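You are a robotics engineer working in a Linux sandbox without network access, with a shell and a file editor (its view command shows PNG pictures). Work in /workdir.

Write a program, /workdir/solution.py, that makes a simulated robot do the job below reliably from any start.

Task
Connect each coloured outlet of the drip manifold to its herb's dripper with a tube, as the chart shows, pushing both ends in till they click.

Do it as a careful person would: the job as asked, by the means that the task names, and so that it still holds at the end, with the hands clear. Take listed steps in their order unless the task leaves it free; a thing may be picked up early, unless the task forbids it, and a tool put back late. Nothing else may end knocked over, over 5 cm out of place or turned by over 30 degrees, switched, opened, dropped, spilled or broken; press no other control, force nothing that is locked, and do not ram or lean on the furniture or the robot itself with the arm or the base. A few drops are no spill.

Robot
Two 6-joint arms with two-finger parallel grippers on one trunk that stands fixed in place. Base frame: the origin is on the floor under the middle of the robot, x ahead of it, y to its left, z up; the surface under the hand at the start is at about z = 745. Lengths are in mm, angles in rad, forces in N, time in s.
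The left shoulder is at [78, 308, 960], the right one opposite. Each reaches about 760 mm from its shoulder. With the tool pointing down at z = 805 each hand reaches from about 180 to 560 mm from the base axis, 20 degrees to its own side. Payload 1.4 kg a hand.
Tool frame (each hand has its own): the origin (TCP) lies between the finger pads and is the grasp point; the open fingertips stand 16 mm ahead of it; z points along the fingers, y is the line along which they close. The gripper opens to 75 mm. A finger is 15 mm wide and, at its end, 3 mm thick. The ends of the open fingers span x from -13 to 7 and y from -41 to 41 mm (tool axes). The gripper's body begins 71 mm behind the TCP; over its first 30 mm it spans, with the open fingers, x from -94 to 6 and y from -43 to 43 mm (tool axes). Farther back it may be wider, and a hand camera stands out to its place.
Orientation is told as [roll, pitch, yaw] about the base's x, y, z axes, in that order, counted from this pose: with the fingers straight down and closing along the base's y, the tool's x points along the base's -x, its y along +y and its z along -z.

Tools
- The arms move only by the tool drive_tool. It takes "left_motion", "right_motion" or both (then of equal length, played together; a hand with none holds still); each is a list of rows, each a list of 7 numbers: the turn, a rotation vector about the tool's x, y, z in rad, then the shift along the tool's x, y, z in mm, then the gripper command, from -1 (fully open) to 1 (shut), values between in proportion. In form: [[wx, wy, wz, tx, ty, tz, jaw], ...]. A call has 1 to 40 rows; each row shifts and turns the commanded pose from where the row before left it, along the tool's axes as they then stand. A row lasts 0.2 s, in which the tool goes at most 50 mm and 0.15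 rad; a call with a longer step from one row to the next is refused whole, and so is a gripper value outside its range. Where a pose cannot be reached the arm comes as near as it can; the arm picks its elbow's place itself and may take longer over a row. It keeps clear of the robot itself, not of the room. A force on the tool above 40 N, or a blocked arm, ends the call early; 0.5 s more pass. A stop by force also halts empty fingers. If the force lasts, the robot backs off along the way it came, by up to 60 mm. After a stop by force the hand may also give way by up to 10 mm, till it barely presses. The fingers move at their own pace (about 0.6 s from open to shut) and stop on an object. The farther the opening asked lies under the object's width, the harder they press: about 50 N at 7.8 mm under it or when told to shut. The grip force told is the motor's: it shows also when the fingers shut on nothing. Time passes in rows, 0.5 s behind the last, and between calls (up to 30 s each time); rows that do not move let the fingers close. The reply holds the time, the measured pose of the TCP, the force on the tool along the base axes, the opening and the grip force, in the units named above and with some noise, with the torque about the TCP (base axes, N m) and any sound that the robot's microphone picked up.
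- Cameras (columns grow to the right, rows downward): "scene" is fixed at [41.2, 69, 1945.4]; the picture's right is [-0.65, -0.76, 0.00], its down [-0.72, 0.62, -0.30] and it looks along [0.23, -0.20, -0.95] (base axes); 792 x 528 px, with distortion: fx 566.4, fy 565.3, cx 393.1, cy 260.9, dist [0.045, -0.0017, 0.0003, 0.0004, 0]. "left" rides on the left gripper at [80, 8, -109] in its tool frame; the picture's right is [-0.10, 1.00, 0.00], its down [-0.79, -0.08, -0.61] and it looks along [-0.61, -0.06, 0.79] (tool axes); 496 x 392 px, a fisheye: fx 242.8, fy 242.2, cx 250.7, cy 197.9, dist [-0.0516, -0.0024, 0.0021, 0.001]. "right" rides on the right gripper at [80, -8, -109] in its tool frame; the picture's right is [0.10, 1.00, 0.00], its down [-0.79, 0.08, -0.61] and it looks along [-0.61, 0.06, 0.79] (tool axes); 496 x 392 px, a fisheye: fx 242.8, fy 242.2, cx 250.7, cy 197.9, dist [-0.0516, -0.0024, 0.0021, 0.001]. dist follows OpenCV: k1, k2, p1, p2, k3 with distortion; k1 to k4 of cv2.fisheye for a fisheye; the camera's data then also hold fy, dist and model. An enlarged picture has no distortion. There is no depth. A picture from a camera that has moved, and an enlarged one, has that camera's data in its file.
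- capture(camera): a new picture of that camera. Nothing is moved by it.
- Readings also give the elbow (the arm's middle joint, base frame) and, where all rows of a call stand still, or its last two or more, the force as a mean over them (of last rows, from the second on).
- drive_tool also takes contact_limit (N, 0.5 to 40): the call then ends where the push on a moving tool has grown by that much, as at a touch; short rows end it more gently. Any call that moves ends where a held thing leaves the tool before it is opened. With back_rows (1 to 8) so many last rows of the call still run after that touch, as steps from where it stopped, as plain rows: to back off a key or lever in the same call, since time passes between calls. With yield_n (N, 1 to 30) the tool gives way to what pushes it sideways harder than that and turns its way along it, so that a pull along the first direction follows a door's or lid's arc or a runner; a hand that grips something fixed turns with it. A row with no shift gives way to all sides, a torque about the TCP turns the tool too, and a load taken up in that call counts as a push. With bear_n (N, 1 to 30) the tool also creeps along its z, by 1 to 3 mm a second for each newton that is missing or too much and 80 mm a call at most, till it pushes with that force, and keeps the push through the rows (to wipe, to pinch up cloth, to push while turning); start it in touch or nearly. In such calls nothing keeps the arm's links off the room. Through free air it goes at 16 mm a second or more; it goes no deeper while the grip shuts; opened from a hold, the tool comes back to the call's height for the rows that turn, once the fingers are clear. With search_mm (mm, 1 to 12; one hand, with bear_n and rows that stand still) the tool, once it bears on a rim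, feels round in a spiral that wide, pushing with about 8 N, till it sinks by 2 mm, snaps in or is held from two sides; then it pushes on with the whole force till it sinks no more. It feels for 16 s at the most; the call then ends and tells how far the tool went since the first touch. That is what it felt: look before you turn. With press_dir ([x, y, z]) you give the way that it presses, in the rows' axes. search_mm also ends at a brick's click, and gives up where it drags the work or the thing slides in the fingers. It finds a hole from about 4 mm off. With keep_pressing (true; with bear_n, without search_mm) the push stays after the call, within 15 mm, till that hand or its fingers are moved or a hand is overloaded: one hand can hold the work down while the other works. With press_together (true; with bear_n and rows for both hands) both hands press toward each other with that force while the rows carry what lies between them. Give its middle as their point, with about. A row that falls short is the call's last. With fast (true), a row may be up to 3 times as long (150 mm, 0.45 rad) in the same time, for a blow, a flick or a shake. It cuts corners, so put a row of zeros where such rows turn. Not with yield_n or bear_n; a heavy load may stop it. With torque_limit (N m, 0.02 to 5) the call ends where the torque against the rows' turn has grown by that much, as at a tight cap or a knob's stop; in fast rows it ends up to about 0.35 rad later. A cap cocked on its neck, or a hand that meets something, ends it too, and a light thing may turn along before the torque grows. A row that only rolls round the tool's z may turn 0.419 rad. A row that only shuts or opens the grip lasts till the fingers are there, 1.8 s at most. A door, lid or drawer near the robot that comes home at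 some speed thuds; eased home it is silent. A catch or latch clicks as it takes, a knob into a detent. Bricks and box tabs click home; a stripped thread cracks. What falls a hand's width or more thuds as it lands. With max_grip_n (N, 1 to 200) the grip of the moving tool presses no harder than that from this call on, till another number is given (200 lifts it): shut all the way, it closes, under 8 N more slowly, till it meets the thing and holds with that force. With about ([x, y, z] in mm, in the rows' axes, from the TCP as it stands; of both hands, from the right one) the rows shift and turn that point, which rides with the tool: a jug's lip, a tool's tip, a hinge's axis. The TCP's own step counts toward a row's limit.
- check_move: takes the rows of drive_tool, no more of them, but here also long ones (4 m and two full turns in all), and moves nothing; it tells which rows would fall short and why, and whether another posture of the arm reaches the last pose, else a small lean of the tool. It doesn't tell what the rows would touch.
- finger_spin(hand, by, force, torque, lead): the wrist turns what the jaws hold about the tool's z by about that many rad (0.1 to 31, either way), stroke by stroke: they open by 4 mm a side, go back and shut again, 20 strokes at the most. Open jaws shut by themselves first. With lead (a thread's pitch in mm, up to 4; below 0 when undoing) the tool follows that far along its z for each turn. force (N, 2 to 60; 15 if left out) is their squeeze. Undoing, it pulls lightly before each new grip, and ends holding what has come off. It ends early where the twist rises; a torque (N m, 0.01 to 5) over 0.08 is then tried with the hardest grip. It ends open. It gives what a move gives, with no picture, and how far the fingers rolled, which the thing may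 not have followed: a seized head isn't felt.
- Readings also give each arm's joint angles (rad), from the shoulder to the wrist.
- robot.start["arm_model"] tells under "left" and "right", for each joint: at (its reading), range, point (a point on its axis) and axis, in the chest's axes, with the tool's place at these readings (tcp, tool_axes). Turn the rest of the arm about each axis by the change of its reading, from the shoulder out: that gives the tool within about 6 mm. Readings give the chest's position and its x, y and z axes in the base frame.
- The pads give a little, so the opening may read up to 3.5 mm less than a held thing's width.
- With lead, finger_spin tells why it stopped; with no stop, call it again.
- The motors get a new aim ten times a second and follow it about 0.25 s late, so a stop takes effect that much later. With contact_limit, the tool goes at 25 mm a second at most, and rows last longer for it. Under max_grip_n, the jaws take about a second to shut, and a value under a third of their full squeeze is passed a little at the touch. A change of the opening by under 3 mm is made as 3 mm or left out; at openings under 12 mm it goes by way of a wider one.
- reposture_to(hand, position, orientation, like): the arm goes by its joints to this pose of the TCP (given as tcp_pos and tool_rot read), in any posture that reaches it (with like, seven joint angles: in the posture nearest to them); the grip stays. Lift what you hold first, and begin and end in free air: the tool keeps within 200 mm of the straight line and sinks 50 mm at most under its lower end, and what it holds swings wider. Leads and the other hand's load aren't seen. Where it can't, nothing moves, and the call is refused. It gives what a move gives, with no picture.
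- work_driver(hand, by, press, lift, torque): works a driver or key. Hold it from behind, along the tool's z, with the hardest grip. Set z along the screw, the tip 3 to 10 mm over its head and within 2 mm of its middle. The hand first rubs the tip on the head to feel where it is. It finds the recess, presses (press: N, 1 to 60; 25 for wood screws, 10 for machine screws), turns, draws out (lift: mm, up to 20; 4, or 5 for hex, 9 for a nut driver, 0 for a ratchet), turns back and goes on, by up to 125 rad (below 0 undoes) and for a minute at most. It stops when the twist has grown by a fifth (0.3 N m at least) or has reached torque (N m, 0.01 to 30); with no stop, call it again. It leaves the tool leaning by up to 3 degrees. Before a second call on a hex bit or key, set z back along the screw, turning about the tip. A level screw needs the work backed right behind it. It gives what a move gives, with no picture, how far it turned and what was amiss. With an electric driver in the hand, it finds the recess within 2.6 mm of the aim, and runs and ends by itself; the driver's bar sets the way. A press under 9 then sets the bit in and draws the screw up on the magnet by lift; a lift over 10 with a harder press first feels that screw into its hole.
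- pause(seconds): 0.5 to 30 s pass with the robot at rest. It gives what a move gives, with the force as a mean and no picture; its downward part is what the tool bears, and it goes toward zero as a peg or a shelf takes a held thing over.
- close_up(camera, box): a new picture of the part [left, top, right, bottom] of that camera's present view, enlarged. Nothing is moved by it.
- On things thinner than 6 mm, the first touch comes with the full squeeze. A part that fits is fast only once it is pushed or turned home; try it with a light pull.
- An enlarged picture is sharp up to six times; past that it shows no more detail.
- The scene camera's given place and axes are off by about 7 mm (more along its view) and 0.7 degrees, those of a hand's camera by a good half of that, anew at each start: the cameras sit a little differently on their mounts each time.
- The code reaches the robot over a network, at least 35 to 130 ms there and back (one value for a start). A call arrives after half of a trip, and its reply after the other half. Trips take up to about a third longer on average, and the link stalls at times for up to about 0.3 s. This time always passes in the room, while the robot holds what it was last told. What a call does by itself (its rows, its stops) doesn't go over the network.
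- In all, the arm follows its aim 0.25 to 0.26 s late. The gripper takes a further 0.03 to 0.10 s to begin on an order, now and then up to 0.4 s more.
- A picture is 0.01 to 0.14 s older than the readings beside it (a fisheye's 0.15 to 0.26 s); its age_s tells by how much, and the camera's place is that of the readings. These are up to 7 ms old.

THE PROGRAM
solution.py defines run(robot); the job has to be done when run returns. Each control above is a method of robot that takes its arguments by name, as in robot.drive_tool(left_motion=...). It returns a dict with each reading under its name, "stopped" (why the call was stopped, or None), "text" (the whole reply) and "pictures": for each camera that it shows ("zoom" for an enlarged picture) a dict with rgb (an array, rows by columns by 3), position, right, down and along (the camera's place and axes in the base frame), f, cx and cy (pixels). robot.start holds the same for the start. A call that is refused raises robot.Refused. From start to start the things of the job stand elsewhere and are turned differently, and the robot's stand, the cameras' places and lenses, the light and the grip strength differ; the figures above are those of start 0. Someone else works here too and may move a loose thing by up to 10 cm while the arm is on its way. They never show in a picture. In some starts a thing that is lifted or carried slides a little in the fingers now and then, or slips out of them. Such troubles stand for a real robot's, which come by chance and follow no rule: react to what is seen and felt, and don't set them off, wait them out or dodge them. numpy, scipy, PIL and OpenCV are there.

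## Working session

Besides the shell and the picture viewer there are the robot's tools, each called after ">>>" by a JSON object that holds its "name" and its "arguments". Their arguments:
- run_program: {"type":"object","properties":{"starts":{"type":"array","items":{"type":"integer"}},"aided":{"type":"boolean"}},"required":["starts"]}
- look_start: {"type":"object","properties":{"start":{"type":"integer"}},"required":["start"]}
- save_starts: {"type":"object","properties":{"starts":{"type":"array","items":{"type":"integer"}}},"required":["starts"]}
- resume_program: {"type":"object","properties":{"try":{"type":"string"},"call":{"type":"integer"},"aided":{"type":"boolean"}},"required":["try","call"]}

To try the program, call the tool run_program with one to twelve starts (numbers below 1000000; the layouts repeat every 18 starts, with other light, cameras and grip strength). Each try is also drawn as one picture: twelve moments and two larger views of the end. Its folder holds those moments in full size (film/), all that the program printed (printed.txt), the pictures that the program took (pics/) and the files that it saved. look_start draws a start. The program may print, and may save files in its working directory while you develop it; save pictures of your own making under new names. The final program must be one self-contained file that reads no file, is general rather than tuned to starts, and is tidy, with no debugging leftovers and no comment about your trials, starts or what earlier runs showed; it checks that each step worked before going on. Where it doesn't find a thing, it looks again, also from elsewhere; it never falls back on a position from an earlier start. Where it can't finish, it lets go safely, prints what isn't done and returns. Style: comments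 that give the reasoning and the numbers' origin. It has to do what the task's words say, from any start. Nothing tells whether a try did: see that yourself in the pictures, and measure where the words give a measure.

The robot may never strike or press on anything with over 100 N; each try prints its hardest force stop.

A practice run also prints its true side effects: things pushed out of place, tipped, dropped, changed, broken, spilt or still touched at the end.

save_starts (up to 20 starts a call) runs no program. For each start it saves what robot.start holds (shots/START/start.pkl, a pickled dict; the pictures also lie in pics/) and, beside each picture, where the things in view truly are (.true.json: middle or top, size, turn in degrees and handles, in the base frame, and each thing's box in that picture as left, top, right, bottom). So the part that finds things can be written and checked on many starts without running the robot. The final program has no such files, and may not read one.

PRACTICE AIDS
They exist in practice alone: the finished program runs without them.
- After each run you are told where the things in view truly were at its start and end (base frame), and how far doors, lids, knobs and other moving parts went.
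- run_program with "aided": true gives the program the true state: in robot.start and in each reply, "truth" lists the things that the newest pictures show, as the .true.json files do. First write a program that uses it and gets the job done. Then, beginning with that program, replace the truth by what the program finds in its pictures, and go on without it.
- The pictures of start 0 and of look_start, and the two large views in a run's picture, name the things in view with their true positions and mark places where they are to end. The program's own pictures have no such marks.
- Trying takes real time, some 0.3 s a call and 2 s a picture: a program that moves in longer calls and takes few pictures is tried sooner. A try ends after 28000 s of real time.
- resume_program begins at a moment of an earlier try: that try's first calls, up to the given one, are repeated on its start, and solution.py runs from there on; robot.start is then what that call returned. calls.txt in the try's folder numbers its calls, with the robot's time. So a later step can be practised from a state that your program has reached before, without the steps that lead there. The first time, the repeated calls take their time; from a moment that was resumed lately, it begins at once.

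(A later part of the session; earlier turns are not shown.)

```bash
cd /workdir && cat src/a_geom.py src/b_cam.py src/c_fit.py src/d_rig.py
```

```text
import functools
import itertools
import re

import cv2
import numpy as np
from PIL import Image, ImageDraw, ImageFont
from scipy.optimize import linear_sum_assignment
from scipy.spatial.transform import Rotation

EX, EY, UP = np.eye(3)
DEG = np.pi / 180
HANDS = ('left', 'right')


# ---------------------------------------------------------------- geometry

def unit(v):
    v = np.asarray(v, float)
    return v / (np.linalg.norm(v, axis=-1, keepdims=True) + 1e-12)


def norm(v):
    return float(np.linalg.norm(v))


def cross(a, b):
    """Cross product of two plain vectors (numpy's own is slow for these)."""
    return np.array([a[1] * b[2] - a[2] * b[1], a[2] * b[0] - a[0] * b[2], a[0] * b[1] - a[1] * b[0]])


def rot(v):
    """Rotation matrix of a rotation vector."""
    angle = norm(v)
    x, y, z = np.asarray(v, float) / (angle + 1e-15)
    k = np.array([[0, -z, y], [z, 0, -x], [-y, x, 0]])
    return np.eye(3) + np.sin(angle) * k + (1 - np.cos(angle)) * k @ k


def rotvec(R):
    return Rotation.from_matrix(R).as_rotvec()


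def angle_between(a, b):
    return float(np.arctan2(norm(cross(a, b)), np.dot(a, b)))


def turn_onto(a, b):
    """The least rotation that takes direction a to direction b."""
    return rot(unit(cross(a, b)) * angle_between(a, b))


def heading(azimuth):
    return np.array([np.cos(azimuth), np.sin(azimuth), 0.])


def azimuth_of(v):
    return float(np.arctan2(v[1], v[0]))


def wrap(angle):
    return (angle + np.pi) % (2 * np.pi) - np.pi


def tool_axes(yaw, lean=0.):
    """Tool pointing down with its camera behind the heading yaw; lean swings the fingertips toward that heading."""
    return rot(UP * yaw) @ rot(-EY * lean) @ np.diag([-1., 1., -1.])


def lean_of(R):
    return float(np.arctan2(-R[2, 0], -R[2, 2]))


# ---------------------------------------------------------------- arm kinematics

JOINTS = [0, 1, 3, 4, 5, 6]                  # the third of the seven readings is a joint that this arm lacks
WRIST = np.array([-44., 0., -166.5])         # where the last two axes meet, in tool axes (from arm_model)
SHOULDER_OUT, UPPER_ARM, FOREARM, FOREARM_RISE, WRIST_LINK = 20., 264., 245., 60., 73.7   # from arm_model


class Kinematics:
    """One arm: base turn, three parallel pitch joints, wrist swing and wrist roll."""

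    def __init__(self, start, hand):
        model = start['arm_model'][hand]
        self.base = np.array(start['chest position']) + [*model['point'][0][:2], model['point'][1][2]]
        self.side = -np.sign(model['axis'][0][2])          # the two arms are mirror images
        self.low, self.high = np.array(model['range'])[JOINTS].T

    def chain(self, q):
        """TCP, tool axes, and a point on each joint's axis with that axis."""
        out = heading(-self.side * q[0])
        across = cross(UP, out)
        link = lambda a: np.sin(a) * out + np.cos(a) * UP
        shoulder = self.base + SHOULDER_OUT * out
        elbow = shoulder + UPPER_ARM * link(q[1])
        pitch = elbow + FOREARM * link(q[1] + q[2]) + FOREARM_RISE * link(q[1] + q[2] - np.pi / 2)
        last, swing = link(q[1] + q[2] + q[3]), link(q[1] + q[2] + q[3] - np.pi / 2)
        wrist = pitch + WRIST_LINK * last
        z = rot(swing * self.side * (q[4] - np.pi / 2)) @ last
        x = rot(-z * self.side * q[5]) @ -swing
        R = np.stack([x, cross(z, x), z], 1)
        points = np.array([self.base, shoulder, elbow, pitch, wrist, wrist])
        axes = np.array([-self.side * UP, across, across, across, self.side * swing, -self.side * z])
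        return wrist - R @ WRIST, R, points, axes

    def pose(self, q):
        return self.chain(q)[:2]

    def joints(self, p, R):
        """Joint angles for a tool pose, elbow up; None if it is too far away."""
        wrist = p + R @ WRIST - self.base
        azimuth = azimuth_of(wrist)
        out = heading(azimuth)
        x, z = R[:, 0], R[:, 2]
        total = np.arctan2(z @ out, z[2]) % (2 * np.pi)
        last = np.sin(total) * out + np.cos(total) * UP
        swing = -np.cos(total) * out + np.sin(total) * UP
        pitch = wrist - WRIST_LINK * last - SHOULDER_OUT * out
        reach, fore = norm(pitch), np.hypot(FOREARM, FOREARM_RISE)
        bend = (reach ** 2 - UPPER_ARM ** 2 - fore ** 2) / (2 * UPPER_ARM * fore)
        if abs(bend) >= 1:
            return None
        bend = np.arccos(bend)
        shoulder = np.arctan2(pitch @ out, pitch[2]) - np.arctan2(fore * np.sin(bend), UPPER_ARM + fore * np.cos(bend))
        elbow = bend + np.arctan2(FOREARM_RISE, FOREARM)
        return np.array([-self.side * azimuth, shoulder, elbow, total - shoulder - elbow,
                         np.pi / 2 + self.side * np.arctan2(cross(last, z) @ swing, last @ z),
                         -self.side * np.arctan2(cross(-swing, x) @ z, -swing @ x)])

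    def margin(self, q):
        """How far (rad) the nearest joint stays from its limit; a nearly straight elbow counts as a limit."""
        return float(min(np.min(q - self.low), np.min(self.high - q), q[2] - 0.5))


# ---------------------------------------------------------------- pictures

class View:
    """A picture with its camera's place, axes and lens."""

    def __init__(self, picture):
        self.rgb = np.ascontiguousarray(picture['rgb'])
        self.position = np.array(picture['position'], float)
        u, _, vt = np.linalg.svd(np.stack([picture[k] for k in ('right', 'down', 'along')], 1))
        self.axes = u @ vt
        self.focal = np.array([picture['f'], picture.get('fy', picture['f'])], float)
        self.centre = np.array([picture['cx'], picture['cy']], float)
        self.dist = np.array(picture['dist'], float) if 'dist' in picture else None
        self.fisheye = picture.get('model') == 'fisheye'
        self.size = np.array(self.rgb.shape[1::-1])
        self.soft = cv2.GaussianBlur(self.rgb.astype(np.float32), (0, 0), 0.7)

    def project(self, points):
        local = (np.asarray(points, float) - self.position) @ self.axes
        xy, z, d = local[..., :2], local[..., 2:], self.dist
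        if self.fisheye:
            r = np.linalg.norm(xy, axis=-1, keepdims=True) + 1e-9
            t = np.minimum(np.arctan2(r, z), 1.6)
            xy = xy / r * t * (1 + t ** 2 * (d[0] + t ** 2 * (d[1] + t ** 2 * (d[2] + t ** 2 * d[3]))))
        else:
            xy = xy / np.maximum(z, 1.)
            if d is not None:
                r2 = np.minimum((xy ** 2).sum(-1, keepdims=True), 2.)
                xy = xy * (1 + r2 * (d[0] + r2 * d[1]) + 2 * (xy @ d[[3, 2]])[..., None]) + r2 * d[[3, 2]]
        return xy * self.focal + self.centre

    def rays(self, pixels):
        xy = (np.atleast_2d(pixels) - self.centre) / self.focal
        if self.dist is not None:
            undo = cv2.fisheye.undistortPoints if self.fisheye else cv2.undistortPoints
            xy = undo(xy[:, None], np.eye(3), self.dist).reshape(-1, 2)
        return unit(np.c_[xy, np.ones(len(xy))] @ self.axes.T)

    def on_level(self, pixels, z):
        """Where the rays of these pixels meet the level plane at height z."""
        rays = self.rays(pixels)
        return self.position + rays * (z - self.position[2]) / np.minimum(rays[:, 2:], -1e-3)

    def shows(self, points, border=3):
        """Which points fall inside the picture; a fisheye is black beyond about 63 degrees off its axis."""
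        pixels = self.project(points)
        ahead = unit(np.asarray(points, float) - self.position) @ self.axes[:, 2] > np.cos(61 * DEG)
        return ahead & np.all((pixels >= border) & (pixels <= self.size - 1 - border), -1)

    def pixels_per_mm(self, point):
        return self.focal[0] / norm(point - self.position)

    def box_around(self, points, border):
        """A square part of the picture that holds the points with border mm to spare."""
        points = np.atleast_2d(points)
        pixels = self.project(points)
        half = np.ptp(pixels, axis=0).max() / 2 + border * self.pixels_per_mm(points.mean(0))
        half = np.clip(half, self.size[0] / 14, self.size[1] / 2 - 1)      # past six times, zoom shows nothing more
        middle = np.clip((pixels.min(0) + pixels.max(0)) / 2, half, self.size - half)
        return [int(x) for x in (*(middle - half), *(middle + half))]

    def sample(self, pixels, image=None):
        grid = np.asarray(pixels, np.float32)
        flat = grid if grid.ndim == 3 else grid.reshape(-1, 1, 2)
        out = cv2.remap(self.soft if image is None else image, flat, None, cv2.INTER_LINEAR,
                        borderMode=cv2.BORDER_REPLICATE)
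        return out.reshape(grid.shape[:-1] + out.shape[2:])

    def flatten(self, corner, right, down, columns, rows, image=None):
        """A plane seen square-on: right and down are the steps in mm from one pixel to the next."""
        i, j = np.meshgrid(np.arange(columns), np.arange(rows))
        return self.sample(self.project(corner + i[..., None] * right + j[..., None] * down), image)


# ---------------------------------------------------------------- fitting known shapes to edges

class Pose:
    """A rigid placement: world = R @ own + t."""

    def __init__(self, t, R=np.eye(3)):
        self.t, self.R = np.array(t, float), np.array(R, float)

    def __call__(self, points):
        return np.asarray(points, float) @ self.R.T + self.t

    def __matmul__(self, other):
        return Pose(self(other.t), self.R @ other.R)

    def inverse(self):
        return Pose(-self.R.T @ self.t, self.R.T)

    def nudged(self, step, pivot):
        """Shifted by step[:3] and turned by step[3:] about the pivot."""
        Q = rot(step[3:])
        return Pose(pivot + Q @ (self.t - pivot) + step[:3], Q @ self.R)

    @property
    def z(self):
        return self.R[:, 2]


def raised(pose, by):
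    return Pose(pose.t + UP * by, pose.R)


def pixel_rates(view, points, pivot):
    """Pixels moved by each point for each of the six parts of a nudge: shape (points, 2, 6)."""
    pixels = view.project(points)
    moves = [e + 0 * points for e in np.eye(3)] + [np.cross(e, points - pivot) for e in np.eye(3)]
    sizes = [1e-2] * 3 + [1e-4] * 3
    return np.stack([(view.project(points + s * m) - pixels) / s for s, m in zip(sizes, moves)], -1)


def edge_normals(view, points, tangents):
    pixels = view.project(points)
    along = unit(view.project(points + 0.05 * tangents) - pixels)
    return pixels, np.stack([along[:, 1], -along[:, 0]], 1)


def find_edges(view, pixels, normals, reach, gate=None):
    """The best colour step along each normal within reach: its offset in pixels and a weight from 0 to 1."""
    step = 0.5 if reach < 4 else 1.
    d = np.arange(-np.ceil(reach / step) - 4, np.ceil(reach / step) + 5) * step
    line = pixels[:, None] + d[None, :, None] * normals[:, None]
    side = np.stack([-normals[:, 1], normals[:, 0]], 1)[:, None]
    colours = (view.sample(line - side) + view.sample(line) + view.sample(line + side)) / 3
    before, after = colours[:, 3:-5], colours[:, 5:-3]
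    contrast = np.linalg.norm(after - before, axis=2) / step / (np.linalg.norm(after + before, axis=2) / 2 + 40)
    d = d[4:-4]
    score = np.sqrt(contrast) * np.exp(-0.5 * (d / reach) ** 2)
    if gate is not None:
        score = score * gate(colours[:, :-8], colours[:, 8:])
    score[:, 1:-1] *= (contrast[:, 1:-1] >= contrast[:, :-2]) & (contrast[:, 1:-1] > contrast[:, 2:])
    i, k = score[:, 1:-1].argmax(1) + 1, np.arange(len(pixels))
    a, b, c = contrast[k, i - 1], contrast[k, i], contrast[k, i + 1]
    offset = d[i] + step * np.clip(0.5 * (a - c) / (a - 2 * b + c - 1e-9), -0.5, 0.5)
    return offset, np.clip((score[k, i] - 0.12) / 0.15, 0, 1)


def fit_edges(views, outline, pose, pivot, firmness, reaches, anchor=None):
    """Nudges pose till the shape's edges lie on the pictures' edges.

    outline(view, pose) gives groups of points, tangents, weights and a colour gate; firmness is the 6 x 6
    information with which the pose is tied to anchor. Returns the pose, the share of edge points that fit, and the information gained.
    """
    anchor = anchor or pose
    for reach in reaches:
        rates, offsets, weights, full = [], [], [], 1e-9
        for view in views:
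            for points, tangents, weight, gate in outline(view, pose):
                seen = view.shows(points) & (weight > 0)
                if seen.any():
                    pixels, normals = edge_normals(view, points[seen], tangents[seen])
                    offset, strength = find_edges(view, pixels, normals, reach, gate)
                    rates.append(np.einsum('ni,nij->nj', normals, pixel_rates(view, points[seen], pivot)))
                    offsets.append(offset)
                    weights.append(strength * weight[seen])
                    full += weight[seen].sum()
        if not rates:
            return pose, 0., np.zeros((6, 6))
        rates, offsets, weights = (np.concatenate(x) for x in (rates, offsets, weights))
        back = anchor @ pose.inverse()
        pull = firmness @ np.r_[back(pivot) - pivot, rotvec(back.R)]
        step = np.zeros(6)
        for scale in np.maximum(reach / np.array([1, 2, 3, 4]), 0.5):
            trust = weights / (1 + ((offsets - rates @ step) / scale) ** 2) ** 1.5
            gained = (rates.T * trust) @ rates
            step = np.linalg.solve(firmness + gained, pull + (rates.T * trust) @ offsets)
        pose = pose.nudged(step, pivot)
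    close = np.abs(offsets - rates @ step) < max(0.8, reach / 2.5)
    return pose, float((weights * close).sum() / full), gained


def spread(shift, turn):
    """Information of a pose that is known to shift (mm) and turn (degrees), each one number or three."""
    return np.diag(1 / np.r_[np.ones(3) * shift, np.ones(3) * np.multiply(turn, DEG)] ** 2)


# ---------------------------------------------------------------- manifold and planter

# Sizes of the parts, measured in pictures from the hand cameras. The rig's own frame has its origin on the table
# under the middle outlet and x toward the planter.
TABLE = 745.
COUNT = 7
OUTLET_PITCH, OUTLET_TOP = 56., 52.
DRIPPER_PITCH, DRIPPER_TOP, DRIPPER_BACK = 74., 100., 105.
SOCKET_SIZES = [(12.1, 13.8)] * COUNT + [(11.2, 16.2)] * COUNT      # radius and height
SOCKETS = np.array([[0, OUTLET_PITCH * (3 - i), OUTLET_TOP] for i in range(COUNT)] +
                   [[DRIPPER_BACK, DRIPPER_PITCH * (3 - i), DRIPPER_TOP] for i in range(COUNT)])


def socket_edges(eye, index, n):
    """Points and tangents on the visible edges of an upright socket, all in the rig's frame, and their weights."""
    top, (radius, height) = SOCKETS[index], SOCKET_SIZES[index]
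    toward = eye - top
    facing = azimuth_of(toward)
    graze = np.arccos(min(1., radius / np.hypot(toward[0], toward[1])))
    angles = np.r_[(np.arange(n) + 0.5) * 2 * np.pi / n - np.pi, np.linspace(-0.85, 0.85, n // 3) * graze]
    drop = np.r_[np.zeros(n), np.full(n // 3, height)]
    weight = np.r_[np.where(np.abs(angles[:n]) < graze, 0.6, 1.), np.full(n // 3, float(graze > 0.5))]
    sides = max(1, n // 10)
    angles = np.r_[angles, [graze] * sides, [-graze] * sides]
    drop = np.r_[drop, np.tile((np.arange(sides) + 0.5) / sides * height, 2)]
    weight = np.r_[weight, np.full(2 * sides, float(graze > 0.8))]
    out = np.stack([np.cos(facing + angles), np.sin(facing + angles), 0 * angles], 1)
    tangents = np.cross(UP, out)
    tangents[-2 * sides:] = UP
    return top + radius * out - drop[:, None] * UP, tangents, weight


def rig_outline(which, hidden=None):
    def outline(view, pose):
        eye = pose.inverse()(view.position)
        parts = [socket_edges(eye, i, int(np.clip(20 * view.pixels_per_mm(pose(SOCKETS[i])), 12, 70)))
                 for i in which]
        points, tangents, weights = (np.concatenate(x) for x in zip(*parts))
        points = pose(points)
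        return [(points, tangents @ pose.R.T, weights * ~hidden(view, points) if hidden else weights, None)]
    return outline


def socket_matches(view, slopes, pose, index, reach):
    """Shifts in the picture, up to reach pixels, at which a socket's outline lies on edges, with their merits."""
    points, tangents, weights = socket_edges(pose.inverse()(view.position), index, 24)
    pixels, normals = edge_normals(view, pose(points), tangents @ pose.R.T)
    size = 2 * reach + 1
    total = np.zeros((size, size), np.float32)
    for pixel, normal, weight in zip(pixels, normals, weights):
        direction = int(round(azimuth_of(normal) / np.pi * len(slopes))) % len(slopes)
        total += weight * cv2.getRectSubPix(slopes[direction], (size, size), tuple(map(float, pixel)))
    total /= weights.sum()
    rows, columns = np.nonzero((total >= cv2.dilate(total, np.ones((5, 5)))) & (total > 0.3))
    best = np.argsort(-total[rows, columns])[:6]
    return [(np.array([columns[k] - reach, rows[k] - reach], float), float(total[rows[k], columns[k]])) for k in best]


def edge_slopes(view):
    """For eight directions, how clearly each pixel lies on an edge across that direction (0 to 1)."""
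    image = np.log(view.soft + 25)
    dx, dy = cv2.Sobel(image, cv2.CV_32F, 1, 0) / 8, cv2.Sobel(image, cv2.CV_32F, 0, 1) / 8
    whole = np.sqrt((dx ** 2 + dy ** 2).sum(2)) + 1e-6
    slopes = []
    for angle in np.arange(8) * np.pi / 8:
        part = np.linalg.norm(float(np.cos(angle)) * dx + float(np.sin(angle)) * dy, axis=2)
        slopes.append(cv2.GaussianBlur((part / whole) ** 4 * whole / (whole + 0.04), (0, 0), 0.7))
    return slopes


def locate_rig(view, guess, shift, turn, hidden=None):
    """The rig's pose in a hand camera's picture, from a guess good to shift (mm) and turn (degrees about the camera).

    The sockets are matched one after the other, each match narrowing where the next may lie; the best chains are
    kept. Returns the pose, the matched sockets and the information gained, or None with fewer than four matches.
    """
    tops = guess(SOCKETS)
    usable = view.shows(tops, 0) & (unit(view.position - tops) @ guess.z > 0.15)
    if hidden:
        usable &= ~hidden(view, tops)
    rates = pixel_rates(view, tops, view.position)
    slopes = edge_slopes(view)
    prior = np.linalg.inv(spread(shift, turn))
    chains = [(0., np.zeros(6), prior, [])]
    for i in sorted(np.flatnonzero(usable), key=lambda i: norm(tops[i] - view.position)):
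        J = rates[i]
        reach = int(np.clip(2.8 * np.sqrt(np.diag(J @ prior @ J.T).max()) + 2, 4, 60))
        matches = socket_matches(view, slopes, guess, i, reach)
        grown = list(chains)
        for merit, mean, cover, used in chains:
            doubt = J @ cover @ J.T + np.eye(2) * (0.8 + 0.04 * norm(J @ mean)) ** 2
            inverse = np.linalg.inv(doubt)
            gain = cover @ J.T @ inverse
            for offset, quality in matches:
                miss = offset - J @ mean
                worth = 22 * (quality - 0.25) - 0.5 * miss @ inverse @ miss - 0.5 * np.log(np.linalg.det(doubt))
                if worth > -2:
                    grown.append((merit + worth, mean + gain @ miss, cover - gain @ J @ cover, used + [i]))
        chains = sorted(grown, key=lambda chain: -chain[0])[:40]
    _, mean, _, used = chains[0]
    if len(used) < 4:
        return None
    pose, _, gained = fit_edges([view], rig_outline(used, hidden), guess.nudged(mean, view.position), view.position,
                                spread(shift, turn), (3, 2, 1.5), guess)
    return pose, used, gained


def shifted(image, dx, dy):
    return cv2.warpAffine(image, np.float32([[1, 0, dx], [0, 1, dy]]), image.shape[1::-1],
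                          flags=cv2.INTER_LINEAR | cv2.WARP_INVERSE_MAP)


def search_rig(view):
    """The rig's pose from an overview, as two rows of seven evenly spaced discs, and how clear they are."""
    corner, cell = np.array([100., -700., TABLE]), 2.

    def discs(height):
        plan = view.flatten(corner + UP * height, cell * EX, cell * EY, 300, 700)
        plan = cv2.GaussianBlur(np.log(plan + 12), (0, 0), 1.5)
        ring = lambda mm, n: np.stack([shifted(plan, *(mm / cell * heading(a))[:2]) for a in np.arange(n) * 2 * np.pi / n])
        face, around = ring(6.6, 8), ring(21, 12)
        colour = face.mean(0)
        steps = np.linalg.norm(around - colour, axis=3) * (0.3 + 0.7 * (around.max(3) < colour.max(2) + 0.1))
        rough = np.linalg.norm(face - colour, axis=3).mean(0)
        return np.sqrt(np.clip(np.sort(steps, axis=0)[2:8].mean(0) - 1.5 * rough, 0, None))

    def row(likeness, pitch, yaw):
        at = lambda k: shifted(likeness, *(k * pitch / cell * heading(yaw + np.pi / 2))[:2])
        return np.mean([at(k) for k in range(-3, 4)], 0) - 0.5 * np.mean([at(k + 0.5) for k in range(-4, 4)], 0)

    outlets, drippers, best = discs(OUTLET_TOP), discs(DRIPPER_TOP), (-np.inf, None)
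    for yaw in np.arange(-12, 13) * DEG:
        behind = cv2.dilate(row(drippers, DRIPPER_PITCH, yaw), np.ones((5, 5), np.uint8))
        total = row(outlets, OUTLET_PITCH, yaw) + shifted(behind, *(DRIPPER_BACK / cell * heading(yaw))[:2])
        j, i = np.unravel_index(total.argmax(), total.shape)
        if total[j, i] > best[0]:
            best = float(total[j, i]), Pose(corner + cell * np.array([i, j, 0]), rot(UP * yaw))
    return best[1], best[0]
```

```bash
cd /workdir && cat src/f_arm.py src/g_room.py
```

```text
# ---------------------------------------------------------------- calibration

class Calibration:
    """Kalman filter for where the rig stands and for what each arm's readings miss.

    The readings come from the motors, so each joint has an unknown offset, the shoulder sags with reach, and the
    camera sits a little off its mount. Every picture of the rig tells the camera's true pose and so improves these.
    """
    PER_ARM = 13

    def __init__(self, rig):
        self.state = np.r_[rig.t, azimuth_of(rig.R[:, 0]), np.zeros(2 * self.PER_ARM)]
        # Doubts as the data sheet gives them: scene camera about 20 mm at the table, tool 2 to 6 degrees over six
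        # joints, camera mount 4 mm and 0.4 degrees.
        arm = np.r_[[1.6 * DEG] * 6, [3.5] * 3, [0.4 * DEG] * 3, 0.15 * DEG]
        self.cover = np.diag(np.r_[15, 15, 1, 1.5 * DEG, arm, arm] ** 2)

    def own(self, hand):
        first = 4 + self.PER_ARM * HANDS.index(hand)
        return np.arange(first, first + self.PER_ARM)

    def rig(self, state=None):
        state = self.state if state is None else state
        return Pose(state[:3], rot(UP * state[3]))

    def offsets(self, hand, q, state=None):
        own = (self.state if state is None else state)[self.own(hand)]
        reach = UPPER_ARM * np.sin(q[1]) + FOREARM * np.sin(q[1] + q[2])
        return own[:6] + np.eye(6)[1] * (own[12] + 0.1 * DEG) * (reach - 300) / 100

    def camera(self, arm, q, state=None):
        own = (self.state if state is None else state)[self.own(arm.hand)]
        tool = Pose(*arm.kin.pose(q + self.offsets(arm.hand, q, state)))
        return tool @ arm.mount.nudged(own[6:12], arm.mount.t)

    def mismatch(self, arm, q, seen, state):
        """The nudge about the camera that takes its modelled pose in the rig's frame to the seen one."""
        model = self.rig(state).inverse() @ self.camera(arm, q, state)
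        return np.r_[seen.t - model.t, rotvec(seen.R @ model.R.T)]

    def rates(self, arm, q, seen, state):
        now, rates = self.mismatch(arm, q, seen, state), np.zeros((6, len(state)))
        for i in np.r_[0:4, self.own(arm.hand)]:
            rates[:, i] = (now - self.mismatch(arm, q, seen, state + 1e-4 * np.eye(len(state))[i])) / 1e-4
        return now, rates

    def doubt(self, arm):
        """How far off (mm, degrees) the camera's present pose relative to the rig may be."""
        _, rates = self.rates(arm, arm.q, self.rig().inverse() @ self.camera(arm, arm.q), self.state)
        variance = np.diag(rates @ self.cover @ rates.T)
        return np.sqrt(variance[:3].max()) + 1.5, np.sqrt(variance[3:].max()) / DEG + 0.4

    def learn(self, arm, seen, information):
        """Takes in one sighting of the camera's pose in the rig's frame; an implausible one is refused."""
        # Play in the gears leaves about 1 mm and 0.25 degrees that no offset explains.
        noise = np.linalg.inv(spread(1., 0.25)) + np.linalg.inv(information + spread(30, 10))
        state = self.state
        for _ in range(3):
            miss, rates = self.rates(arm, arm.q, seen, state)
            miss = miss + rates @ (state - self.state)
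            weight = np.linalg.inv(rates @ self.cover @ rates.T + noise)
            gain = self.cover @ rates.T @ weight
            state = self.state + gain @ miss
        if miss @ weight @ miss > 40:
            return False
        self.state, self.cover = state, self.cover - gain @ rates @ self.cover
        return True


# ---------------------------------------------------------------- moving an arm

# Both measured from command against reading: how far friction holds a joint behind its command, and the torque
# (N mm) that a joint gives for each radian by which the command leads it.
FRICTION_LAG = np.array([0.1, 0.25, 0.22, 0.18, 0.2, 0.14]) * DEG
STIFFNESS = np.array([80., 80., 80., 12., 10., 10.]) * 1000
JAW_OPEN, JAW_SHUT = -1., 1.
PARKED = np.array([-1.45, -0.25, 1.75, 1.45, np.pi / 2, 0.])      # folded, hand high, turned out to its own side
FINGER_FRONT, FINGER_TIP = 5., 16.5          # the fingers' side toward the camera (x) and their ends (z)


class Trouble(Exception):
    """A step did not work; the caller decides whether to try again."""


def jaw_for(opening):
    return 1 - 2 * opening / 75


def finger_thickness(z):
    return np.interp(z, [-55, -42, -10, 16], [27, 24, 10, 3])


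class Arm:
    """One arm and its camera. Poses given to it and told by it are true ones, by the calibration."""

    def __init__(self, robot, hand):
        self.robot, self.hand, self.kin = robot, hand, Kinematics(robot.start, hand)
        self.calibration, self.jaw, self.droop, self.clicks = None, JAW_OPEN, np.zeros(6), 0
        self.take_readings(robot.start)
        self.aim, self.aim_known = self.read, True
        self.lens = View(robot.start['pictures'][hand])
        self.mount = self.read.inverse() @ Pose(self.lens.position, self.lens.axes)

    def take_readings(self, reply):
        tool = Rotation.from_euler('xyz', reply[self.hand + '_tool_rot']).as_matrix() @ tool_axes(0.)
        self.read = Pose(reply[self.hand + '_tcp_pos'], tool)
        q = self.kin.joints(self.read.t, self.read.R)
        self.q = np.array(reply[self.hand + '_joint angles'])[JOINTS] if q is None else q
        self.width, self.force = reply[self.hand + '_gripper_width'], np.array(reply[self.hand + '_wrist_force'])
        self.clicks += any(sound in str(reply.get('heard', '')) for sound in ('snap', 'click'))

    @property
    def pose(self):
        return Pose(*self.kin.pose(self.q + self.calibration.offsets(self.hand, self.q)))

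    def joints_for(self, pose):
        """The readings at which the tool truly has this pose, or None."""
        q = self.kin.joints(pose.t, pose.R)
        return None if q is None else q - self.calibration.offsets(self.hand, q)

    def margin(self, pose):
        q = self.joints_for(pose)
        return -1. if q is None else self.kin.margin(q)

    def bracing(self, q, force, at):
        """How far each joint's command has to lead so that the point at (tool axes) pushes with this force.

        The wrist is several times softer than the shoulder, so a command that merely lies deeper would push askew.
        """
        tcp, R, points, axes = self.kin.chain(q)
        return (axes * np.cross(tcp + R @ at - points, force)).sum(1) / STIFFNESS

    def give(self, direction, at):
        """How many mm the point at gives way for each newton in this direction."""
        return float(self.bracing(self.q, direction, at) ** 2 @ STIFFNESS)

    def rows(self, path):
        steps = [a.inverse() @ b for a, b in zip([self.aim] + path, path)]
        return [[float(x) for x in (*rotvec(s.R), *s.t, self.jaw)] for s in steps]

    def drive(self, path, **options):
        """Runs through these commanded poses, or raises Trouble if the arm is stopped or falls short.

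        The rows are steps, so the robot's commanded pose has to be kept track of. After a stop it goes on from where
        the tool is; after falling short, it does so in position or in turn, whichever was missed.
        """
        for first in range(0, len(path), 40):
            part = path[first:first + 40]
            try:
                reply = self.robot.drive_tool(**{self.hand + '_motion': self.rows(part)}, **options)
            except self.robot.Refused as refusal:
                raise Trouble(f'a move was refused: {refusal}')
            self.take_readings(reply)
            self.aim, short = part[-1], re.search(r'short by ([\d.]+) mm', reply['text'])
            if reply['stopped'] or (short and float(short[1]) > 0):
                self.aim, self.aim_known = self.read, False
                raise Trouble(reply['stopped'] or 'the arm fell short')
            if short:
                self.aim, self.aim_known = Pose(self.aim.t, self.read.R), False

    def path_through(self, stations, speed):
        """Commanded poses, at most speed mm apart, with the joints turning evenly from one station to the next."""
        first, path = self.kin.joints(self.aim.t, self.aim.R), []
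        first = self.q if first is None else first
        for last in stations:
            at = lambda s: Pose(*self.kin.pose(first + s * (last - first)))
            probe = [at(s) for s in np.linspace(0, 1, 9)]
            steps = [a.inverse() @ b for a, b in zip(probe, probe[1:])]
            count = int(8.4 * max(max(norm(s.t) / speed, norm(rotvec(s.R)) / 0.14) for s in steps)) + 1
            path += [at(s) for s in np.arange(1, count + 1) / count]
            first = last
        return path + path[-1:]      # the last row lets the arm come to rest

    def move(self, *poses, speed=45., force=None, at=None, free=True):
        """Goes through these poses to the last, where it pushes with force, if that is given.

        Each joint is led by its friction lag. After a move through free air, what it still missed corrects the droop;
        only in part, since every move also has a random error of about 0.8 mm.
        """
        targets = [self.joints_for(pose) for pose in poses]
        if targets[-1] is None or self.kin.margin(targets[-1]) < -0.08:
            raise Trouble('a pose is out of reach')
        targets = [q for q in targets if q is not None]
        way = targets[-1] - ([self.q] + targets)[-2]
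        lead = np.sign(way) * FRICTION_LAG * (np.abs(way) > 0.06 * DEG)
        if force is not None:
            lead = lead + self.bracing(targets[-1], force, at)
        self.drive(self.path_through([self.within_limits(q) for q in targets[:-1] + [targets[-1] + lead]], speed))
        if free and force is None and self.aim_known:
            self.droop = np.clip(self.droop + 0.4 * (targets[-1] - self.q), -1.5 * DEG, 1.5 * DEG)
        elif free and force is None:
            self.aim, self.aim_known = Pose(*self.kin.pose(self.q + lead + self.droop)), True

    def stir(self, pose, forces, at):
        """Stays in this pose, in touch with something, while the point at pushes with one force after the other."""
        q = self.joints_for(pose)
        self.drive(self.path_through([self.within_limits(q + self.bracing(q, force, at)) for force in forces], 8.))

    def within_limits(self, q):
        return np.clip(q + self.droop, self.kin.low + 0.005, self.kin.high - 0.005)

    def settle(self, pose, within, speed=20.):
        for _ in range(3):
            self.move(pose, speed=speed)
            if norm(self.pose.t - pose.t) < within:
                break

    def grip(self, jaw, **options):
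        self.jaw = jaw
        self.drive([self.aim], **options)

    def true_view(self, picture):
        view = View(picture)
        told = Pose(*self.kin.pose(self.q)) @ self.mount
        true = self.calibration.camera(self, self.q) @ told.inverse() @ Pose(view.position, view.axes)
        view.position, view.axes = true.t, true.R
        return view

    def look(self):
        return self.true_view(self.robot.capture(camera=self.hand)['pictures'][self.hand])

    def look_closely(self, points, border):
        """An enlarged picture of these points with border mm around them."""
        camera = self.calibration.camera(self, self.q)
        self.lens.position, self.lens.axes = camera.t, camera.R
        box = self.lens.box_around(points, border)
        return self.true_view(self.robot.close_up(camera=self.hand, box=box)['pictures']['zoom'])

    def sight_rig(self, view):
        """Finds the rig in this picture and learns from it. Returns the rig's pose in the picture's frame, or None."""
        found = locate_rig(view, self.calibration.rig(), *self.calibration.doubt(self), hidden=self.hides())
        if found is None:
            return None
        rig, _, information = found
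        seen = rig.inverse() @ Pose(view.position, view.axes)
        if not self.calibration.learn(self, seen, information):
            return None
        camera = self.calibration.camera(self, self.q)
        view.position, view.axes = camera.t, camera.R
        return camera @ seen.inverse()

    def hides(self):
        """A test of which points this hand's own fingers or body hide from its camera."""
        to_tool, half = self.pose.inverse(), self.width / 2

        def hidden(view, points):
            eye = to_tool(view.position)
            rays = to_tool(points) - eye
            share = (FINGER_FRONT - eye[0]) / np.minimum(rays[..., 0], -1e-6)      # where a ray passes the fingers
            y, z = np.abs(eye[1] + share * rays[..., 1]), eye[2] + share * rays[..., 2]
            return (z < -55) | ((z < FINGER_TIP) & (y > half - 0.5) & (y < half + finger_thickness(z)))
        return hidden


# ---------------------------------------------------------------- what the hand has to keep clear of

@functools.lru_cache
def hand_shape(opening):
    """Balls (centre in tool axes, radius) that outline the hand, so close that no socket fits between them.

    The fingers' outline was measured in pictures; the body's size is the data sheet's.
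    """
    back = lambda z: np.interp(z, [-53, -38, 16], [-94, -60, -8])
    outline = [(x, z) for z in np.linspace(16, -53, 6) for x in np.linspace(back(z), 7, 2 - int(back(z) / 16))[1:]] \
        + [(back(z), z) for z in np.r_[np.linspace(16, -38, 11), np.linspace(-41, -53, 5)]]
    # The fingertips may come nearer to things than the rest: their place is known best.
    fingers = [[x, side * (opening / 2 + finger_thickness(z)), z, -6 * (z > 0)] for side in (-1, 1) for x, z in outline]
    body = [[x, y, z, 0] for x in np.linspace(-94, 6, 7) for y in np.linspace(-43, 43, 6) for z in (-71, -101)
            if z == -71 or abs(y) == 43 or x in (-94, 6)]
    camera = [[20, 0, -108, 8], [40, 0, -108, 8], [60, 0, -110, 8], [86, 0, -122, 20]]
    wrist = [[-44, 0, -125, 35], [*WRIST, 40]]
    balls = np.array(fingers + body + camera + wrist, float)
    return balls[:, :3], balls[:, 3]


def outside(*excess):
    """Distance to a box or cylinder from how far a point exceeds it in each of its directions; negative inside."""
    excess = np.array(np.broadcast_arrays(*excess))
    return np.linalg.norm(np.maximum(excess, 0), axis=0) + np.minimum(excess.max(0), 0)


def between(value, low, high):
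    return np.maximum(low - value, value - high)


def body_distance(points):
    """Distance to the robot's base plate and the arms' columns, sized by where check_move stops the hand."""
    x, y, z = points.T
    plate = outside(x - 161, np.abs(y) - 441, between(z, 811, 857))
    columns = outside(np.hypot(x - 60, np.abs(y) - 300) - 52, between(z, 830, 985))
    return np.minimum(plate, columns)


def rig_distance(points, filled, spared=None):
    """Distance of points in the rig's frame to manifold, planter, plants, plugs and all sockets but the spared one."""
    x, y, z = points.T
    pipe = outside(np.hypot(x, z - 24) - np.where(np.abs(y) > 193, 17.5, 14.5), between(y, -232, 262))
    feet = outside(np.abs(x) - 31, between(np.abs(y), 193, 215), z - 8)
    walls = np.maximum(between(x, 76, 228), np.abs(y) - 269)
    planter = np.minimum(outside(walls, z - 58), outside(between(walls, -9, 0), z - 71))
    plants = outside(between(x, 170, 225), np.abs(y) - 255, z - 140)
    apart = np.hypot(x - SOCKETS[:, :1], y - SOCKETS[:, 1:2])
    sockets = outside(apart - 12.3, z - SOCKETS[:, 2:])[np.arange(len(SOCKETS)) != spared]
    plugs = outside(apart - BODY_RADIUS, z - SOCKETS[:, 2:] - BODY_LENGTH)[sorted(filled)]
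    return np.min([pipe, feet, planter, plants, *sockets, *plugs], 0)


def arch_distance(points, pair, pinch):
    """Distance of points in the rig's frame to the arch of a tube that is plugged into both sockets of the pair.

    It is negative under the arch and beyond it as seen from the pinch: a part of the hand there may hook the tube.
    """
    a, b = SOCKETS[list(pair)] + UP * BODY_LENGTH
    span, along = norm((b - a)[:2]), unit((b - a) * [1, 1, 0])
    across = cross(UP, along) * np.copysign(1, cross(along, pinch - a)[2])
    s = np.linspace(0, 1, 20)
    blend, rise = s * s * (3 - 2 * s), 215 - 0.55 * norm(b - a)      # it leaves both straight up and is a tube long
    x = (points - a) @ along
    height = np.interp(x, span * blend, a[2] + (b[2] - a[2]) * blend + 3 * s * (1 - s) * rise)
    return outside((points - a) @ across, between(x, 0, span), points[:, 2] - height)


def chord_distance(points, pairs):
    """Level distance of points in the rig's frame to the nearest line between the sockets of one of the pairs."""
    lines = [np.linspace(*SOCKETS[list(pair), :2], 12) for pair in pairs] or [np.full((1, 2), 1e4)]
    return np.linalg.norm(np.atleast_2d(points)[:, None, :2] - np.vstack(lines), axis=2).min(1)


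def tightness(value, least, ample):
    """A cost: nothing from ample on, 1 at least, and prohibitive below that."""
    return np.inf if value < least else (max(ample - value, 0) / (ample - least)) ** 2


class Room:
    """What stands on the table, and what it costs an arm to take a pose among it."""

    def __init__(self, calibration):
        self.calibration, self.filled, self.joined, self.blocked = calibration, set(), [], []

    def posture_cost(self, arm, q, opening):
        """Nearness of these joint readings to the joints' limits and the robot's own body."""
        cost = tightness(arm.kin.margin(q), 0.02, 0.2) if q is not None else np.inf
        if cost < np.inf:
            centres, radii = hand_shape(opening)
            tcp, R, joints, _ = arm.kin.chain(q)
            clear = body_distance(np.vstack([centres @ R.T + tcp, joints[3]])) - np.r_[radii, 40]
            cost += tightness(clear.min(), 1, 16)
        return cost

    def cost(self, arm, pose, opening, socket=None):
        cost = self.posture_cost(arm, arm.joints_for(pose), opening)
        if cost < np.inf:
            centres, radii = hand_shape(opening)
            points = (self.calibration.rig().inverse() @ pose)(centres)
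            cost += 2 * tightness((rig_distance(points, self.filled, socket) - radii).min(), 3, 14)
            cost += tightness((points[:, 2] - radii)[centres[:, 2] < -20].min(), 6, 24)
            for other in self.blocked:
                cost += 3 * (norm(pose.t - other.t) < 25) * np.exp(-(norm(rotvec(pose.R.T @ other.R)) / 0.4) ** 2)
            for pair in self.joined:      # the fingers may push an arch aside, but the camera's stalk would hook it
                depth = np.maximum(15 + radii - arch_distance(points, pair, points[0]), 0)
                cost += min((depth / np.where(centres[:, 0] > 10, 25, 45)).max() ** 2, 3.)
        return cost
```

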